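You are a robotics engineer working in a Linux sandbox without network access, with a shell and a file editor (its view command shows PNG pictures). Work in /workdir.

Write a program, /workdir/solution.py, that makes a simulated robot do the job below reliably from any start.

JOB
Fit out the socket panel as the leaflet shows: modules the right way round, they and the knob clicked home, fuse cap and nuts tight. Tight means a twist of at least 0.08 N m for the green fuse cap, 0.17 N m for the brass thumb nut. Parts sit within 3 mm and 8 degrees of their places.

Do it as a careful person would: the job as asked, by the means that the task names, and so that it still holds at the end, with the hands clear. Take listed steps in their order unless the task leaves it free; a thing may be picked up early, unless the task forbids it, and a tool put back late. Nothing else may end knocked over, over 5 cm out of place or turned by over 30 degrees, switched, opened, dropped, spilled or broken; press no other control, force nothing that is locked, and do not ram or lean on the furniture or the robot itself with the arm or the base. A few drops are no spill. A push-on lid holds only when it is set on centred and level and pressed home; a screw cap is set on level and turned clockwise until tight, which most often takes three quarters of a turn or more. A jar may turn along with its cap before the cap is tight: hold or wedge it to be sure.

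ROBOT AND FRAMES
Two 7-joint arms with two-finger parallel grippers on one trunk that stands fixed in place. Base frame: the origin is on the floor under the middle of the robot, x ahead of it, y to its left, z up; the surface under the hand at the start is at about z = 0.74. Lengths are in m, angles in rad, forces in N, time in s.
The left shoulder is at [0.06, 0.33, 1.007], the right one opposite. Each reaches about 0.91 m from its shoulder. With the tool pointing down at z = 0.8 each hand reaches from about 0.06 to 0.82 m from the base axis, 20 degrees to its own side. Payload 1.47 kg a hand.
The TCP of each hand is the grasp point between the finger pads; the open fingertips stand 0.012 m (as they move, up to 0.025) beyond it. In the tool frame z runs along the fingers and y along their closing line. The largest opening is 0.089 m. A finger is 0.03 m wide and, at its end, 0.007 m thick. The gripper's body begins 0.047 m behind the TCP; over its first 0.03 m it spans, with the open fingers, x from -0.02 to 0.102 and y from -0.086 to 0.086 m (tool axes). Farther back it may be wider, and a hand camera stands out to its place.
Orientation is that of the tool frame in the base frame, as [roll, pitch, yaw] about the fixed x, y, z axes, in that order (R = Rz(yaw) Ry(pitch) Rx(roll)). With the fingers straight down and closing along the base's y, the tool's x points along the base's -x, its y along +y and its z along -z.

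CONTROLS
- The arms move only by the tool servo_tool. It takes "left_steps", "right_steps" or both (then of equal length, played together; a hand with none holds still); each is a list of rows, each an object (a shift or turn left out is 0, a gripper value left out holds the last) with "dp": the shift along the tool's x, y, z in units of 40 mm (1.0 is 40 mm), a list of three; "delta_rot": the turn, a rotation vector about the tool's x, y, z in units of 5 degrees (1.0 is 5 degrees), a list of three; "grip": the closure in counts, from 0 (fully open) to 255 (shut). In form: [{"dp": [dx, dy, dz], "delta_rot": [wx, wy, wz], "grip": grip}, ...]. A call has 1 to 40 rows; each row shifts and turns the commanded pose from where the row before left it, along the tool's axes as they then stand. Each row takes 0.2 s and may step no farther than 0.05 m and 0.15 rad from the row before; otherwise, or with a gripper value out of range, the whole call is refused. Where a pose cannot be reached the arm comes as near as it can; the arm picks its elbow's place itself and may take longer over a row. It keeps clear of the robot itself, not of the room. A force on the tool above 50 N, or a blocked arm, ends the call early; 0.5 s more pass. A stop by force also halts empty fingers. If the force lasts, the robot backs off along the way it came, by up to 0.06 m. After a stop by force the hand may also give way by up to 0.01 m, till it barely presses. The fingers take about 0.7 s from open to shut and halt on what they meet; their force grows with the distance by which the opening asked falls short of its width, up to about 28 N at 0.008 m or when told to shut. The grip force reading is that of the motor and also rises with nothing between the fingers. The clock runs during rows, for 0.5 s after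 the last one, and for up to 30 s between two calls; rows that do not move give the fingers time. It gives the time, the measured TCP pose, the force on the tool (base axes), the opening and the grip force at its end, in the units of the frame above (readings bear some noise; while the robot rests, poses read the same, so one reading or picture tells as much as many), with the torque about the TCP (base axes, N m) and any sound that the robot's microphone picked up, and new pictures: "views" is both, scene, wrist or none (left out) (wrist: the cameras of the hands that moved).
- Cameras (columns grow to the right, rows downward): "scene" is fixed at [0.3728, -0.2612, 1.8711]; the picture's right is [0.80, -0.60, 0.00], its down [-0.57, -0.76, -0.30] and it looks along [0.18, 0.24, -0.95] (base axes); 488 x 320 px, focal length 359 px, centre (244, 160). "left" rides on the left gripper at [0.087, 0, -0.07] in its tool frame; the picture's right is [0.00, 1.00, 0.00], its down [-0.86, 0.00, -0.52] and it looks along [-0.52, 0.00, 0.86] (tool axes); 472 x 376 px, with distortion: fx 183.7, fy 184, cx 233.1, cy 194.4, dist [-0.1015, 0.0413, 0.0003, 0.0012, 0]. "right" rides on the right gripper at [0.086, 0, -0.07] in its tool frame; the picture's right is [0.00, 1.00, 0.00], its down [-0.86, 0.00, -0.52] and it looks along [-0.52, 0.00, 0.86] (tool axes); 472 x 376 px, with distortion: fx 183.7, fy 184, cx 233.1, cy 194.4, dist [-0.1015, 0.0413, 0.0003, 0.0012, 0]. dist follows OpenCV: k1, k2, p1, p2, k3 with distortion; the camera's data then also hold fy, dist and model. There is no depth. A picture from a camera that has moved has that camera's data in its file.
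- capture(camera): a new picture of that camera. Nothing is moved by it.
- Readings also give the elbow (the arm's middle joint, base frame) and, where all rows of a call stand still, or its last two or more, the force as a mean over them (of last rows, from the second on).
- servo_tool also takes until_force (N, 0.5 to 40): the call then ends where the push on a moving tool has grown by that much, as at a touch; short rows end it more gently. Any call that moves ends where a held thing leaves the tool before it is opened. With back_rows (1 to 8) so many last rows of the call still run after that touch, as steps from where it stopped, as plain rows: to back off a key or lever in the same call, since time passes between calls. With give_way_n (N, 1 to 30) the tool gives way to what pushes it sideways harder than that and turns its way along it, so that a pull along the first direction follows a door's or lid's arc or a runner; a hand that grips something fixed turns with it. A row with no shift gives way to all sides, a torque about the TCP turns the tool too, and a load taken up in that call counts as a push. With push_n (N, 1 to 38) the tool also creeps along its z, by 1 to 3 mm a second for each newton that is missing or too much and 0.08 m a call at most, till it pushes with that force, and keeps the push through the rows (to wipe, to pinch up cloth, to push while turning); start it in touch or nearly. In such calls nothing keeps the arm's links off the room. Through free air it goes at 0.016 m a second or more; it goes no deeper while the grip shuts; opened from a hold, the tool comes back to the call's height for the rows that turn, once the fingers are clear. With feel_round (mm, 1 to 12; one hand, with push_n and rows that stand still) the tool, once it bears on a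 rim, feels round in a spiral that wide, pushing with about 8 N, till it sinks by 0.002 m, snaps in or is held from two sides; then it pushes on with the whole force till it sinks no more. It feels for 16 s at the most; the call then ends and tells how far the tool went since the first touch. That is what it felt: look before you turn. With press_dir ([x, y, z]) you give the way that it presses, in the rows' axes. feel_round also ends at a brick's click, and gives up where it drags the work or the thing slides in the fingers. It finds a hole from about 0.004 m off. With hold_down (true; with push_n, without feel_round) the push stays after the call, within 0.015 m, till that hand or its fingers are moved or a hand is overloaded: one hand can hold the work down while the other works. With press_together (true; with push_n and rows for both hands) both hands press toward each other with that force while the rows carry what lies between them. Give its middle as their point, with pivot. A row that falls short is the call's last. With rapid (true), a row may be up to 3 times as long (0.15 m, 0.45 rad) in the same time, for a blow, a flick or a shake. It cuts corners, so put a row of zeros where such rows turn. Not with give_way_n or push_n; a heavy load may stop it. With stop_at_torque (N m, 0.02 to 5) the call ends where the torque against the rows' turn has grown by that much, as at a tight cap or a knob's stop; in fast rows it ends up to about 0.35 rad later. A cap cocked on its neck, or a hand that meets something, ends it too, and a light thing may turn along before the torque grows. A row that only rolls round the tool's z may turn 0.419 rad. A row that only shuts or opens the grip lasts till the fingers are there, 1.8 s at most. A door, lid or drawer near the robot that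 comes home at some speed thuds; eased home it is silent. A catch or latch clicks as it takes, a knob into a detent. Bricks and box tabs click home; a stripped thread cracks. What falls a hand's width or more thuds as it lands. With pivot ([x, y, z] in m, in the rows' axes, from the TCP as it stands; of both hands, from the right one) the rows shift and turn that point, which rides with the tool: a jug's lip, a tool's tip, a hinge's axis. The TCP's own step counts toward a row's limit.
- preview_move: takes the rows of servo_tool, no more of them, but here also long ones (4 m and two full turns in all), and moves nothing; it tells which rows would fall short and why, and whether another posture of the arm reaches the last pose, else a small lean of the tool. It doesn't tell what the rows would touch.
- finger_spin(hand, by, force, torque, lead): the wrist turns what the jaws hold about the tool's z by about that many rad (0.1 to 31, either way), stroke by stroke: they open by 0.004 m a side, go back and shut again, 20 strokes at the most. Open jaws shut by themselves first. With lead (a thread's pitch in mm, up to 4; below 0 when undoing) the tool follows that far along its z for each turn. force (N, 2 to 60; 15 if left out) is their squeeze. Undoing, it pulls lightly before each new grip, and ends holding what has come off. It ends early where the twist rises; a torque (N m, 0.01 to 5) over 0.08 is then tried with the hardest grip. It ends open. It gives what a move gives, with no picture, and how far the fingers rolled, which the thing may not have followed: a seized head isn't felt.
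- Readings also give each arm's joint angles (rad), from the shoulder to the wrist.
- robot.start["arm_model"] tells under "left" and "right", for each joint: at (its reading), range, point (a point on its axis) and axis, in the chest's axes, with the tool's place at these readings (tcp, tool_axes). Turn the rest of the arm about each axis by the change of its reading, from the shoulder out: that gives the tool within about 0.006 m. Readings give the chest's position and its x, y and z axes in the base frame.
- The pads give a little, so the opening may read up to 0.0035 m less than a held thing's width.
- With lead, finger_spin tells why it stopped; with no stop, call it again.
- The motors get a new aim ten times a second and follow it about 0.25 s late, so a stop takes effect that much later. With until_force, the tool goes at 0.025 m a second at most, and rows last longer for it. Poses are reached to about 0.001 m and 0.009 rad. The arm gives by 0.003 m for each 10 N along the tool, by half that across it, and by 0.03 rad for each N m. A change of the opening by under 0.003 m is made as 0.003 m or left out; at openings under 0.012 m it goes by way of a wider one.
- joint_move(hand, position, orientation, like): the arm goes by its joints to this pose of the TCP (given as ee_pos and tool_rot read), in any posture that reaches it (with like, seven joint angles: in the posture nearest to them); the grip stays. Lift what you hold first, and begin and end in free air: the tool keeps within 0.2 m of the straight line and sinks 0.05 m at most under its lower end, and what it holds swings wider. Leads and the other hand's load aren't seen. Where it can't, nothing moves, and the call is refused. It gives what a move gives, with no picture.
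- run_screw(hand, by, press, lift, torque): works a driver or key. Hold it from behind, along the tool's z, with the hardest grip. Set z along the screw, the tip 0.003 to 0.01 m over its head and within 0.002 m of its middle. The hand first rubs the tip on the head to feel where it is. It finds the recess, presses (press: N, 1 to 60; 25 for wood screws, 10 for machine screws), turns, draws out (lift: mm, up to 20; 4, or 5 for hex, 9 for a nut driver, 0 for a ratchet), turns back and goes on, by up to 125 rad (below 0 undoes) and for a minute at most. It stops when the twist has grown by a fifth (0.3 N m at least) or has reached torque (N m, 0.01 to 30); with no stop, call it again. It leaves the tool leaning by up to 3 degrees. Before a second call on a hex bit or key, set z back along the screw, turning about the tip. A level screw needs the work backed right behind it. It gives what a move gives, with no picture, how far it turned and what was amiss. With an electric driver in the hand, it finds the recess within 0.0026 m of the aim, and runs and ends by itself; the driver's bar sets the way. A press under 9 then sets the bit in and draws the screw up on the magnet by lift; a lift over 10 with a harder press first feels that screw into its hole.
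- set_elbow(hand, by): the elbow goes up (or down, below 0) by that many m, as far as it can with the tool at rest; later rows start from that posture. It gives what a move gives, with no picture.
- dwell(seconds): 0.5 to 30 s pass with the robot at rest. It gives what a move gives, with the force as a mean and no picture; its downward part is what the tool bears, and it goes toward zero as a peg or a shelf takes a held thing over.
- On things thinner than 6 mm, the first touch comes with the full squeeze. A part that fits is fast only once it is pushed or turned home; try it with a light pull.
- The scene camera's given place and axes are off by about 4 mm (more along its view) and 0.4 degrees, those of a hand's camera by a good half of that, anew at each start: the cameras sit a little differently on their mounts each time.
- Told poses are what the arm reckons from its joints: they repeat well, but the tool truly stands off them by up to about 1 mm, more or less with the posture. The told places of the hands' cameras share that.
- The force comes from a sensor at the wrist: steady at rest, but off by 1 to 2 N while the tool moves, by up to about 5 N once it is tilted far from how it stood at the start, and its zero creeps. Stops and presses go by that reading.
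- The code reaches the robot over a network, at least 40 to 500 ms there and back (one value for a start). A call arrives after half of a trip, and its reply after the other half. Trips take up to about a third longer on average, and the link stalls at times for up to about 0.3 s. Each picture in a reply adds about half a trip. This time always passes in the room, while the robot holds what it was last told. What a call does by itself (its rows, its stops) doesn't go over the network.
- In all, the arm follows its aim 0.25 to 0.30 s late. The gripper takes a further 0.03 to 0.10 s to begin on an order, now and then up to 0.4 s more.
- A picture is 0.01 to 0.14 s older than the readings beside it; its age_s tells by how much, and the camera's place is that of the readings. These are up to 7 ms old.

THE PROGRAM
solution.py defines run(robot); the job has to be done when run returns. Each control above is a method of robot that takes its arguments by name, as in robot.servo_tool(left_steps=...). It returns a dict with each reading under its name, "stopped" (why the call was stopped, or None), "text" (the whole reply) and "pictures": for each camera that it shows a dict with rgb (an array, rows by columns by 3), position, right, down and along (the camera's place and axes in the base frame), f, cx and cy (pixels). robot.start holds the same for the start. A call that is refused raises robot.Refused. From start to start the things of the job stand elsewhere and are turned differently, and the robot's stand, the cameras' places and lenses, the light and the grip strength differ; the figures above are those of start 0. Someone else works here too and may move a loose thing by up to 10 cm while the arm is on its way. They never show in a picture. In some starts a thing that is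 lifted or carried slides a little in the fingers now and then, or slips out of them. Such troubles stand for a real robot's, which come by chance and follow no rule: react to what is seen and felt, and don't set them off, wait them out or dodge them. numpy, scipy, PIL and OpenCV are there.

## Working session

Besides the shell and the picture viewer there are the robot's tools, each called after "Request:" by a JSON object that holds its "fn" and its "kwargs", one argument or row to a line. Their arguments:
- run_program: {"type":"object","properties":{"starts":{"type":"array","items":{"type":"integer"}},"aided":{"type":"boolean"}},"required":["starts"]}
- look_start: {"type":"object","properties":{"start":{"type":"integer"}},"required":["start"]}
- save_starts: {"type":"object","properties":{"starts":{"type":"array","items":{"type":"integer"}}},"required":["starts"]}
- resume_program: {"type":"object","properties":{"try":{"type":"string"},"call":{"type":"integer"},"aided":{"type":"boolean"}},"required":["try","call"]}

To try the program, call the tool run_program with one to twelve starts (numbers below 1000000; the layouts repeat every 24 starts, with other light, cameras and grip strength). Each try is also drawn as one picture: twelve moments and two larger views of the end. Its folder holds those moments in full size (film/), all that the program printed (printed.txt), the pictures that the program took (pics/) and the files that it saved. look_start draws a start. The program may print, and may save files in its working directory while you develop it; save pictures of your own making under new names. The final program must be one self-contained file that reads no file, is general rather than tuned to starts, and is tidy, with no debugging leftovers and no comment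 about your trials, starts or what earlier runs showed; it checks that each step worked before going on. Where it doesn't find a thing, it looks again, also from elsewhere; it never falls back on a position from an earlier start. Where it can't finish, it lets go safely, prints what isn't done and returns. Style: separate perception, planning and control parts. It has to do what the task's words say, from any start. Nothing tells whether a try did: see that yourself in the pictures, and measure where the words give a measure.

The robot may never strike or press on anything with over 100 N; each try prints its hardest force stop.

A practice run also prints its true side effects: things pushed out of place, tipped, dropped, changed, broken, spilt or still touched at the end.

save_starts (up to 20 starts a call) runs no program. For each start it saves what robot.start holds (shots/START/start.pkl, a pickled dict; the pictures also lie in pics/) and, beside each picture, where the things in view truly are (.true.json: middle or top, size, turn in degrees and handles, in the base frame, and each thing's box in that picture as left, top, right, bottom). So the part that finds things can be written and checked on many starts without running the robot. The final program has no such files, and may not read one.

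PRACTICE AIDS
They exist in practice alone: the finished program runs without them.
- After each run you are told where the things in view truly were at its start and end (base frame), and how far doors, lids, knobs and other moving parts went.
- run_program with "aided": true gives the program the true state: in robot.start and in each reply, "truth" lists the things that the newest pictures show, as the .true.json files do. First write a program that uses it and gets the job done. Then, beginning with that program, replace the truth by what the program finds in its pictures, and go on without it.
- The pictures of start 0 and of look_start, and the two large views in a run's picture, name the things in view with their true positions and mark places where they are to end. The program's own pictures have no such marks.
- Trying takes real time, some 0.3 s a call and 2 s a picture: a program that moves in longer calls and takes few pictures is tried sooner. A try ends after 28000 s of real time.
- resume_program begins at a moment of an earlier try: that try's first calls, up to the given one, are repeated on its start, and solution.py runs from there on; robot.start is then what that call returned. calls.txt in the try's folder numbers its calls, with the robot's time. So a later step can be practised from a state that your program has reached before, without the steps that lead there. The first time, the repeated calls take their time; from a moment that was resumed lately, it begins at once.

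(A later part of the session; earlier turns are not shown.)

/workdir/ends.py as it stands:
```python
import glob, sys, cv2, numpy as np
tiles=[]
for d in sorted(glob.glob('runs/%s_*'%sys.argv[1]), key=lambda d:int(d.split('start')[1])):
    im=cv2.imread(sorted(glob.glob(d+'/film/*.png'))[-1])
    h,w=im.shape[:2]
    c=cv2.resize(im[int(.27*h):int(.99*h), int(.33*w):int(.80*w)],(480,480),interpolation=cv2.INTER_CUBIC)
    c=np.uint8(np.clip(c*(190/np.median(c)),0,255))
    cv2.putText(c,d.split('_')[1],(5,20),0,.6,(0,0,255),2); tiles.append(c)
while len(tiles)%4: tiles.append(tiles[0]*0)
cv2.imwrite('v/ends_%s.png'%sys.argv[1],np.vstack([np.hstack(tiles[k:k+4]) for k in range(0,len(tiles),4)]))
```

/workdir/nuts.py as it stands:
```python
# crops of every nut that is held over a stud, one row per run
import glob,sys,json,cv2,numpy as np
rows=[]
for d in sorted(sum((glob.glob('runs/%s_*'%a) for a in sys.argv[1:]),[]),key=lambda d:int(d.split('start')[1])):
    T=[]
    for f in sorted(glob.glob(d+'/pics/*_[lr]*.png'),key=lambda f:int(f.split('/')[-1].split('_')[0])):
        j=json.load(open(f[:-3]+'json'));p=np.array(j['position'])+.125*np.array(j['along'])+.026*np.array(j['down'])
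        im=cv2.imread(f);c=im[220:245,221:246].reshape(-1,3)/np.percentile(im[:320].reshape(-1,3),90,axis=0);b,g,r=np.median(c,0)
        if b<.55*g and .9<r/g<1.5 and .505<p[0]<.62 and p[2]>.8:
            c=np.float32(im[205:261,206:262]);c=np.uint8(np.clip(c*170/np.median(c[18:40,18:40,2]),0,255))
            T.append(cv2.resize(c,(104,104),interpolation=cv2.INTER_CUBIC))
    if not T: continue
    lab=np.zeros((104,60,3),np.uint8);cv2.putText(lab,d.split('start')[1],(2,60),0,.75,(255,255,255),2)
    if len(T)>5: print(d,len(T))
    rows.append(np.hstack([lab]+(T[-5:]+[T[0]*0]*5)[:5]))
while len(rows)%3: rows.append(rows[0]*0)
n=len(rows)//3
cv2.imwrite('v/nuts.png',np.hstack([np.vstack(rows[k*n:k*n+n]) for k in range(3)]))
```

View /workdir/v/sheet2.png

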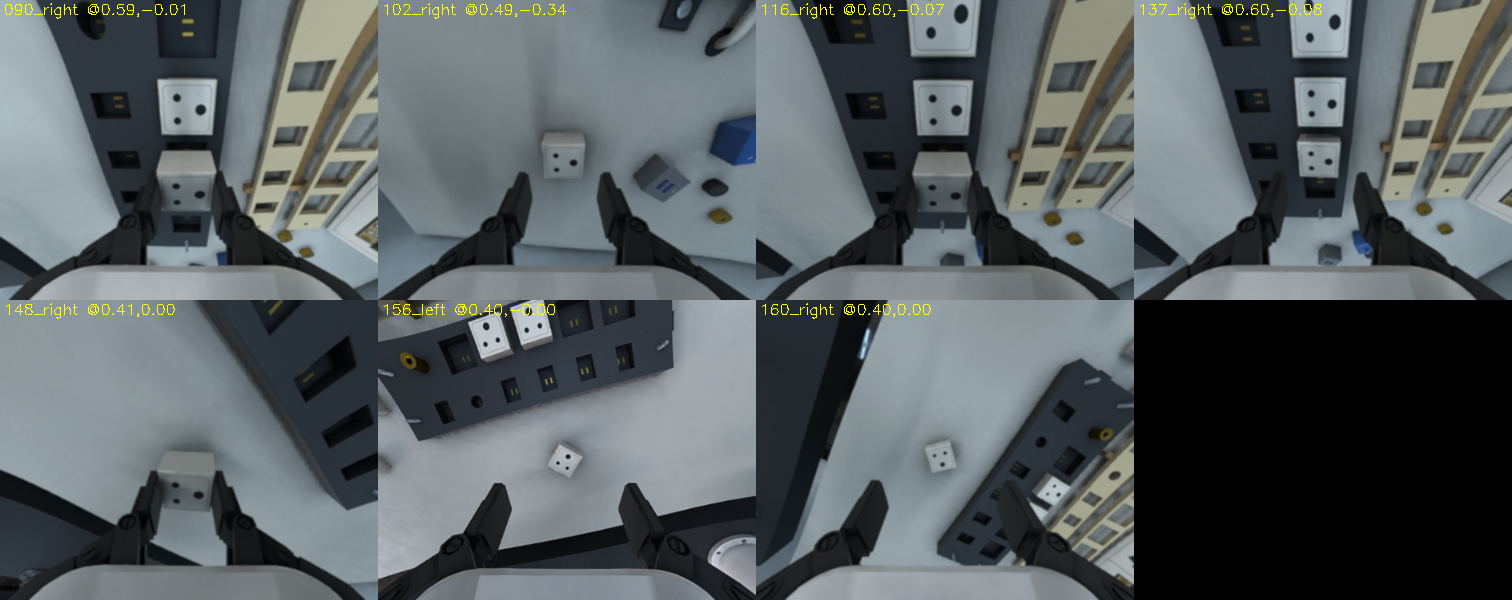

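Request:
{"fn": "run_program", "kwargs": {
  "starts": [184,185,186,187,188,189,190,191]
}}

```text
start 184: the program ran to its end; ended at 1580 s after 809 calls; force stops 0; side effects: none; picture: runs/053_start184/film.png
truly, at the start (base frame, m): narrow cover plate middle [0.695, -0.043, 0.756], turned -92.0 degrees; wide cover plate middle [0.775, -0.045, 0.756], turned -92.0 degrees; white socket module middle [0.465, -0.406, 0.756], turned -88.0 degrees; white socket module middle [0.42, -0.336, 0.756], turned -89.0 degrees; white socket module middle [0.537, -0.377, 0.756], turned -80.0 degrees; grey charger module middle [0.612, -0.45, 0.756], turned 108.0 degrees; blue timer module middle [0.677, -0.289, 0.761], turned -99.0 degrees; white switch module middle [0.397, 0.169, 0.757], turned -113.0 degrees; white switch module middle [0.521, 0.337, 0.751], turned -71.0 degrees; white switch module middle [0.487, 0.184, 0.751], turned 24.0 degrees; white switch module middle [0.525, 0.248, 0.757], turned -89.0 degrees; red switch module middle [0.673, 0.21, 0.757], turned -72.0 degrees; amber pilot light middle [0.874, 0.296, 0.749], turned -54.0 degrees; black timer knob middle [0.593, -0.537, 0.748], turned -110.0 degrees; green fuse cap middle [0.736, 0.301, 0.754], turned 72.0 degrees; brass thumb nut middle [0.764, -0.327, 0.746], turned 103.0 degrees
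truly, at the end (base frame, m): narrow cover plate middle [0.529, -0.08, 0.774], turned -90.0 degrees; wide cover plate middle [0.596, -0.079, 0.774], turned -90.0 degrees; white socket module middle [0.596, -0.165, 0.77], turned -90.0 degrees; white socket module middle [0.596, -0.051, 0.77], turned -90.0 degrees; white socket module middle [0.596, -0.108, 0.77], turned -90.0 degrees; grey charger module middle [0.596, -0.222, 0.77], turned -90.0 degrees; blue timer module middle [0.596, 0.006, 0.775], turned -90.0 degrees; white switch module middle [0.529, -0.222, 0.771], turned -90.0 degrees; white switch module middle [0.529, -0.051, 0.771], turned -89.0 degrees; white switch module middle [0.529, -0.165, 0.772], turned -90.0 degrees; white switch module middle [0.529, -0.108, 0.771], turned -90.0 degrees; red switch module middle [0.529, 0.063, 0.771], turned -90.0 degrees; amber pilot light middle [0.529, 0.006, 0.771], turned -77.0 degrees; black timer knob middle [0.596, 0.006, 0.795], turned -65.0 degrees; green fuse cap middle [0.596, 0.063, 0.793], turned 49.0 degrees; brass thumb nut middle [0.529, -0.27, 0.784], turned 96.0 degrees
The panel is fitted out.

start 185: the program ran to its end; ended at 1396 s after 774 calls; force stops 0; side effects: none; picture: runs/053_start185/film.png
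truly, at the start (base frame, m): narrow cover plate middle [0.7, 0.02, 0.756], turned -90.0 degrees; wide cover plate middle [0.78, 0.02, 0.756], turned -90.0 degrees; white socket module middle [0.499, -0.269, 0.756], turned -75.0 degrees; white socket module middle [0.441, -0.334, 0.756], turned -86.0 degrees; white socket module middle [0.606, -0.31, 0.756], turned -86.0 degrees; grey charger module middle [0.556, -0.412, 0.756], turned 158.0 degrees; blue timer module middle [0.682, -0.311, 0.761], turned -69.0 degrees; white switch module middle [0.441, 0.205, 0.757], turned -121.0 degrees; white switch module middle [0.366, 0.379, 0.751], turned 60.0 degrees; white switch module middle [0.472, 0.324, 0.757], turned -107.0 degrees; white switch module middle [0.584, 0.314, 0.757], turned -67.0 degrees; red switch module middle [0.667, 0.303, 0.751], turned 66.0 degrees; amber pilot light middle [0.82, 0.403, 0.749], turned -169.0 degrees; black timer knob middle [0.704, -0.403, 0.748], turned -8.0 degrees; green fuse cap middle [0.76, 0.408, 0.754], turned 83.0 degrees; brass thumb nut middle [0.746, -0.234, 0.746], turned 87.0 degrees
truly, at the end (base frame, m): narrow cover plate middle [0.529, 0.019, 0.774], turned -90.0 degrees; wide cover plate middle [0.595, 0.021, 0.774], turned -90.0 degrees; white socket module middle [0.596, 0.048, 0.77], turned -90.0 degrees; white socket module middle [0.596, -0.009, 0.77], turned -90.0 degrees; white socket module middle [0.596, -0.066, 0.77], turned -90.0 degrees; grey charger module middle [0.596, -0.123, 0.77], turned -90.0 degrees; blue timer module middle [0.596, 0.106, 0.775], turned -90.0 degrees; white switch module middle [0.529, -0.122, 0.771], turned -90.0 degrees; white switch module middle [0.529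, 0.049, 0.771], turned -89.0 degrees; white switch module middle [0.529, -0.065, 0.771], turned -90.0 degrees; white switch module middle [0.529, -0.008, 0.771], turned -90.0 degrees; red switch module middle [0.529, 0.163, 0.772], turned -90.0 degrees; amber pilot light middle [0.529, 0.106, 0.771], turned -60.0 degrees; black timer knob middle [0.596, 0.106, 0.795], turned 36.0 degrees; green fuse cap middle [0.596, 0.162, 0.793], turned 75.0 degrees; brass thumb nut middle [0.529, -0.17, 0.784], turned 94.0 degrees
The panel is fitted out.

start 186: the program ran to its end; ended at 1450 s after 825 calls; force stops 0; side effects: none; picture: runs/053_start186/film.png
truly, at the start (base frame, m): narrow cover plate middle [0.692, -0.003, 0.756], turned -89.0 degrees; wide cover plate middle [0.772, -0.001, 0.756], turned -89.0 degrees; white socket module middle [0.512, -0.262, 0.756], turned -75.0 degrees; white socket module middle [0.55, -0.332, 0.756], turned -90.0 degrees; white socket module middle [0.631, -0.276, 0.756], turned -109.0 degrees; grey charger module middle [0.584, -0.42, 0.756], turned 6.0 degrees; blue timer module middle [0.701, -0.308, 0.761], turned -72.0 degrees; white switch module middle [0.524, 0.28, 0.757], turned -114.0 degrees; white switch module middle [0.45, 0.311, 0.757], turned -84.0 degrees; white switch module middle [0.586, 0.276, 0.757], turned -109.0 degrees; white switch module middle [0.574, 0.37, 0.757], turned -104.0 degrees; red switch module middle [0.646, 0.303, 0.751], turned -36.0 degrees; amber pilot light middle [0.809, 0.3, 0.749], turned -80.0 degrees; black timer knob middle [0.728, -0.422, 0.748], turned -100.0 degrees; green fuse cap middle [0.655, 0.46, 0.754], turned 7.0 degrees; brass thumb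 nut middle [0.792, -0.244, 0.746], turned 86.0 degrees
truly, at the end (base frame, m): narrow cover plate middle [0.529, 0.02, 0.774], turned -90.0 degrees; wide cover plate middle [0.596, 0.019, 0.774], turned -90.0 degrees; white socket module middle [0.596, 0.048, 0.77], turned -91.0 degrees; white socket module middle [0.596, -0.066, 0.77], turned -90.0 degrees; white socket module middle [0.596, -0.009, 0.77], turned -90.0 degrees; grey charger module middle [0.596, -0.123, 0.771], turned -90.0 degrees; blue timer module middle [0.596, 0.105, 0.775], turned -90.0 degrees; white switch module middle [0.529, -0.122, 0.771], turned -90.0 degrees; white switch module middle [0.529, -0.065, 0.771], turned -90.0 degrees; white switch module middle [0.529, -0.009, 0.772], turned -90.0 degrees; white switch module middle [0.529, 0.049, 0.771], turned -90.0 degrees; red switch module middle [0.529, 0.163, 0.772], turned -90.0 degrees; amber pilot light middle [0.529, 0.105, 0.771], turned -60.0 degrees; black timer knob middle [0.596, 0.105, 0.795], turned -39.0 degrees; green fuse cap middle [0.596, 0.163, 0.793], turned -139.0 degrees; brass thumb nut middle [0.529, -0.17, 0.784], turned 94.0 degrees
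The panel is fitted out.

start 187: the program ran to its end; ended at 1354 s after 744 calls; force stops 0; side effects: none; picture: runs/053_start187/film.png
truly, at the start (base frame, m): white cartridge fuse middle [0.783, 0.287, 0.76], turned 94.0 degrees; narrow cover plate middle [0.721, 0.039, 0.756], turned -90.0 degrees; wide cover plate middle [0.801, 0.038, 0.756], turned -90.0 degrees; white socket module middle [0.445, -0.224, 0.756], turned -97.0 degrees; white socket module middle [0.437, -0.345, 0.756], turned -113.0 degrees; white socket module middle [0.563, -0.274, 0.756], turned -56.0 degrees; grey charger module middle [0.52, -0.445, 0.756], turned 39.0 degrees; blue timer module middle [0.675, -0.228, 0.761], turned -43.0 degrees; white switch module middle [0.514, 0.322, 0.757], turned -76.0 degrees; white switch module middle [0.425, 0.317, 0.751], turned 0.0 degrees; white switch module middle [0.573, 0.306, 0.757], turned -113.0 degrees; white switch module middle [0.57, 0.402, 0.757], turned -115.0 degrees; red switch module middle [0.711, 0.291, 0.757], turned -74.0 degrees; amber pilot light middle [0.641, 0.29, 0.749], turned -147.0 degrees; black timer knob middle [0.682, -0.302, 0.748], turned -136.0 degrees; green fuse cap middle [0.713, 0.359, 0.754], turned 90.0 degrees
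truly, at the end (base frame, m): narrow cover plate middle [0.529, 0.021, 0.774], turned -90.0 degrees; wide cover plate middle [0.596, 0.019, 0.774], turned -90.0 degrees; white socket module middle [0.596, 0.048, 0.77], turned -90.0 degrees; white socket module middle [0.596, -0.066, 0.77], turned -90.0 degrees; white socket module middle [0.596, -0.009, 0.77], turned -90.0 degrees; grey charger module middle [0.596, -0.123, 0.77], turned -90.0 degrees; blue timer module middle [0.596, 0.106, 0.775], turned -90.0 degrees; white switch module middle [0.529, -0.065, 0.771], turned -90.0 degrees; white switch module middle [0.529, -0.122, 0.771], turned -90.0 degrees; white switch module middle [0.529, -0.008, 0.771], turned -90.0 degrees; white switch module middle [0.529, 0.049, 0.772], turned -90.0 degrees; red switch module middle [0.529, 0.163, 0.771], turned -90.0 degrees; amber pilot light middle [0.529, 0.106, 0.771], turned 90.0 degrees; black timer knob middle [0.596, 0.106, 0.795], turned -92.0 degrees; green fuse cap middle [0.596, 0.162, 0.793], turned 85.0 degrees; brass thumb nut middle [0.596, -0.17, 0.784], turned 173.0 degrees
The panel is fitted out.

start 188: the program ran to its end; ended at 1674 s after 893 calls; force stops 1, the hardest at 50 N; side effects: none; picture: runs/053_start188/film.png
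truly, at the start (base frame, m): narrow cover plate middle [0.7, 0.07, 0.756], turned -90.0 degrees; wide cover plate middle [0.78, 0.07, 0.756], turned -90.0 degrees; white socket module middle [0.426, -0.103, 0.756], turned -90.0 degrees; white socket module middle [0.566, -0.343, 0.756], turned -111.0 degrees; white socket module middle [0.559, -0.207, 0.756], turned -65.0 degrees; grey charger module middle [0.46, -0.275, 0.756], turned -73.0 degrees; blue timer module middle [0.673, -0.271, 0.761], turned -94.0 degrees; white switch module middle [0.422, 0.275, 0.757], turned -112.0 degrees; white switch module middle [0.519, 0.36, 0.751], turned -24.0 degrees; white switch module middle [0.589, 0.343, 0.757], turned -76.0 degrees; white switch module middle [0.714, 0.332, 0.757], turned -64.0 degrees; red switch module middle [0.655, 0.316, 0.751], turned 78.0 degrees; amber pilot light middle [0.649, 0.477, 0.749], turned 14.0 degrees; black timer knob middle [0.682, -0.393, 0.748], turned 20.0 degrees; green fuse cap middle [0.826, 0.439, 0.754], turned -73.0 degrees; brass thumb nut middle [0.781, -0.176, 0.746], turned -52.0 degrees
truly, at the end (base frame, m): narrow cover plate middle [0.528, 0.07, 0.774], turned -90.0 degrees; wide cover plate middle [0.595, 0.07, 0.774], turned -90.0 degrees; white socket module middle [0.596, 0.099, 0.77], turned -90.0 degrees; white socket module middle [0.596, -0.015, 0.77], turned -90.0 degrees; white socket module middle [0.596, 0.042, 0.77], turned -90.0 degrees; grey charger module middle [0.596, -0.072, 0.77], turned -90.0 degrees; blue timer module middle [0.596, 0.156, 0.775], turned -90.0 degrees; white switch module middle [0.529, -0.072, 0.771], turned -90.0 degrees; white switch module middle [0.529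, -0.015, 0.771], turned -90.0 degrees; white switch module middle [0.529, 0.042, 0.771], turned -90.0 degrees; white switch module middle [0.529, 0.099, 0.771], turned -90.0 degrees; red switch module middle [0.529, 0.213, 0.771], turned -90.0 degrees; amber pilot light middle [0.529, 0.156, 0.771], turned -118.0 degrees; black timer knob middle [0.596, 0.156, 0.795], turned 95.0 degrees; green fuse cap middle [0.596, 0.213, 0.793], turned -51.0 degrees; brass thumb nut middle [0.596, -0.12, 0.784], turned 64.0 degrees
Trying again: the fingers did not close on the pilot light as planned.
Trying again: the left arm was stopped in row 6 (left hand): the held thing left the tool.
The panel is fitted out.

start 189: the program ran to its end; ended at 1730 s after 836 calls; force stops 1, the hardest at 50 N; side effects: none; picture: runs/053_start189/film.png
truly, at the start (base frame, m): narrow cover plate middle [0.69, 0.013, 0.756], turned -88.0 degrees; wide cover plate middle [0.77, 0.016, 0.756], turned -88.0 degrees; white socket module middle [0.462, -0.259, 0.756], turned -111.0 degrees; white socket module middle [0.415, -0.405, 0.756], turned 1.0 degrees; white socket module middle [0.554, -0.27, 0.756], turned -65.0 degrees; grey charger module middle [0.533, -0.475, 0.756], turned 86.0 degrees; blue timer module middle [0.673, -0.28, 0.761], turned 97.0 degrees; white switch module middle [0.431, 0.216, 0.757], turned -57.0 degrees; white switch module middle [0.523, 0.383, 0.757], turned -101.0 degrees; white switch module middle [0.494, 0.279, 0.757], turned -92.0 degrees; white switch module middle [0.553, 0.33, 0.757], turned -110.0 degrees; red switch module middle [0.656, 0.308, 0.757], turned -87.0 degrees; amber pilot light middle [0.711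, 0.274, 0.749], turned -62.0 degrees; black timer knob middle [0.538, -0.423, 0.748], turned 171.0 degrees; green fuse cap middle [0.789, 0.472, 0.754], turned 157.0 degrees; brass thumb nut middle [0.728, -0.232, 0.746], turned -16.0 degrees
truly, at the end (base frame, m): narrow cover plate middle [0.529, 0.02, 0.774], turned -90.0 degrees; wide cover plate middle [0.595, 0.021, 0.774], turned -90.0 degrees; white socket module middle [0.596, 0.048, 0.77], turned -90.0 degrees; white socket module middle [0.596, -0.065, 0.77], turned -90.0 degrees; white socket module middle [0.596, -0.009, 0.77], turned -90.0 degrees; grey charger module middle [0.596, -0.122, 0.77], turned -90.0 degrees; blue timer module middle [0.596, 0.105, 0.775], turned -89.0 degrees; white switch module middle [0.529, -0.122, 0.771], turned -90.0 degrees; white switch module middle [0.529, 0.048, 0.771], turned -89.0 degrees; white switch module middle [0.529, -0.066, 0.772], turned -90.0 degrees; white switch module middle [0.529, -0.008, 0.771], turned -90.0 degrees; red switch module middle [0.529, 0.163, 0.771], turned -90.0 degrees; amber pilot light middle [0.529, 0.106, 0.77], turned 90.0 degrees; black timer knob middle [0.596, 0.105, 0.795], turned -126.0 degrees; green fuse cap middle [0.596, 0.162, 0.793], turned 130.0 degrees; brass thumb nut middle [0.529, -0.17, 0.784], turned -9.0 degrees
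Trying again: the right arm was stopped (right hand): the held thing left the tool.
Trying again: the left arm was stopped (left hand): the held thing left the tool.
Trying again: the red switch is not where it was.
Trying again: the right arm was stopped in row 2 (right hand): the held thing left the tool.
The panel is fitted out.

start 190: the program ran to its end; ended at 1672 s after 841 calls; force stops 0; side effects: none; picture: runs/053_start190/film.png
truly, at the start (base frame, m): white cartridge fuse middle [0.729, 0.396, 0.76], turned 64.0 degrees; narrow cover plate middle [0.69, 0.058, 0.756], turned -86.0 degrees; wide cover plate middle [0.77, 0.064, 0.756], turned -86.0 degrees; white socket module middle [0.405, -0.166, 0.756], turned -87.0 degrees; white socket module middle [0.624, -0.294, 0.756], turned -91.0 degrees; white socket module middle [0.496, -0.246, 0.756], turned -71.0 degrees; grey charger module middle [0.604, -0.355, 0.756], turned 11.0 degrees; blue timer module middle [0.674, -0.218, 0.761], turned -102.0 degrees; white switch module middle [0.457, 0.255, 0.757], turned -106.0 degrees; white switch module middle [0.392, 0.375, 0.757], turned -56.0 degrees; white switch module middle [0.508, 0.351, 0.751], turned -167.0 degrees; white switch module middle [0.502, 0.434, 0.757], turned -74.0 degrees; red switch module middle [0.659, 0.337, 0.751], turned 114.0 degrees; amber pilot light middle [0.398, 0.108, 0.749], turned -75.0 degrees; black timer knob middle [0.582, -0.234, 0.748], turned 172.0 degrees; green fuse cap middle [0.718, 0.469, 0.754], turned 88.0 degrees
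truly, at the end (base frame, m): narrow cover plate middle [0.529, 0.071, 0.774], turned -90.0 degrees; wide cover plate middle [0.596, 0.071, 0.774], turned -90.0 degrees; white socket module middle [0.596, 0.099, 0.77], turned -90.0 degrees; white socket module middle [0.596, -0.015, 0.77], turned -90.0 degrees; white socket module middle [0.596, 0.042, 0.77], turned -90.0 degrees; grey charger module middle [0.596, -0.072, 0.77], turned -91.0 degrees; blue timer module middle [0.596, 0.156, 0.775], turned -90.0 degrees; white switch module middle [0.529, -0.072, 0.771], turned -89.0 degrees; white switch module middle [0.529, 0.042, 0.771], turned -89.0 degrees; white switch module middle [0.529, -0.015, 0.772], turned -89.0 degrees; white switch module middle [0.529, 0.099, 0.771], turned -89.0 degrees; red switch module middle [0.529, 0.213, 0.771], turned -90.0 degrees; amber pilot light middle [0.529, 0.156, 0.771], turned 103.0 degrees; black timer knob middle [0.596, 0.156, 0.795], turned -127.0 degrees; green fuse cap middle [0.596, 0.213, 0.793], turned 112.0 degrees; brass thumb nut middle [0.529, -0.12, 0.784], turned 72.0 degrees
Trying again: the timer is not where it was.
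Trying again: the left arm was stopped in row 2 (left hand): the held thing left the tool.
The panel is fitted out.

start 191: the program ran to its end; ended at 1502 s after 832 calls; force stops 0; side effects: none; picture: runs/053_start191/film.png
truly, at the start (base frame, m): narrow cover plate middle [0.694, -0.071, 0.756], turned -87.0 degrees; wide cover plate middle [0.774, -0.066, 0.756], turned -87.0 degrees; white socket module middle [0.423, -0.334, 0.756], turned -111.0 degrees; white socket module middle [0.453, -0.412, 0.756], turned 81.0 degrees; white socket module middle [0.532, -0.355, 0.756], turned -116.0 degrees; grey charger module middle [0.609, -0.455, 0.756], turned -87.0 degrees; blue timer module middle [0.68, -0.359, 0.761], turned -16.0 degrees; white switch module middle [0.42, 0.158, 0.757], turned -115.0 degrees; white switch module middle [0.37, 0.235, 0.751], turned 36.0 degrees; white switch module middle [0.507, 0.235, 0.757], turned -69.0 degrees; white switch module middle [0.622, 0.194, 0.757], turned -80.0 degrees; red switch module middle [0.673, 0.169, 0.757], turned -77.0 degrees; amber pilot light middle [0.737, 0.224, 0.749], turned -168.0 degrees; black timer knob middle [0.751, -0.415, 0.748], turned 78.0 degrees; green fuse cap middle [0.754, 0.29, 0.754], turned -141.0 degrees; brass thumb nut middle [0.765, -0.358, 0.746], turned 94.0 degrees
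truly, at the end (base frame, m): narrow cover plate middle [0.529, -0.08, 0.774], turned -90.0 degrees; wide cover plate middle [0.596, -0.079, 0.774], turned -90.0 degrees; white socket module middle [0.596, -0.051, 0.77], turned -89.0 degrees; white socket module middle [0.596, -0.165, 0.77], turned -90.0 degrees; white socket module middle [0.596, -0.108, 0.77], turned -90.0 degrees; grey charger module middle [0.596, -0.222, 0.77], turned -90.0 degrees; blue timer module middle [0.596, 0.006, 0.775], turned -89.0 degrees; white switch module middle [0.529, -0.222, 0.771], turned -90.0 degrees; white switch module middle [0.529, -0.165, 0.771], turned -90.0 degrees; white switch module middle [0.529, -0.108, 0.771], turned -90.0 degrees; white switch module middle [0.529, -0.051, 0.771], turned -89.0 degrees; red switch module middle [0.529, 0.063, 0.771], turned -90.0 degrees; amber pilot light middle [0.529, 0.006, 0.771], turned 76.0 degrees; black timer knob middle [0.596, 0.006, 0.795], turned 108.0 degrees; green fuse cap middle [0.596, 0.063, 0.793], turned -164.0 degrees; brass thumb nut middle [0.529, 0.11, 0.784], turned 125.0 degrees
Trying again: the left arm was stopped (left hand): the held thing left the tool.
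Trying again: the right arm was stopped (right hand): the held thing left the tool.
The panel is fitted out.
```

```bash
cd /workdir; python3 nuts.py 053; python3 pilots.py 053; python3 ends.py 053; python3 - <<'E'
import cv2,numpy as np
a,b,c=(cv2.imread('/workdir/v/'+n) for n in ('nuts.png','pilots.png','ends_053.png'))
W=max(x.shape[1] for x in (a,b,c))
cv2.imwrite('/workdir/v/audit.png',np.vstack([np.pad(x,((0,0),(0,W-x.shape[1]),(0,0))) for x in (a,b,c)]))
E
```

```text
(no output)
```

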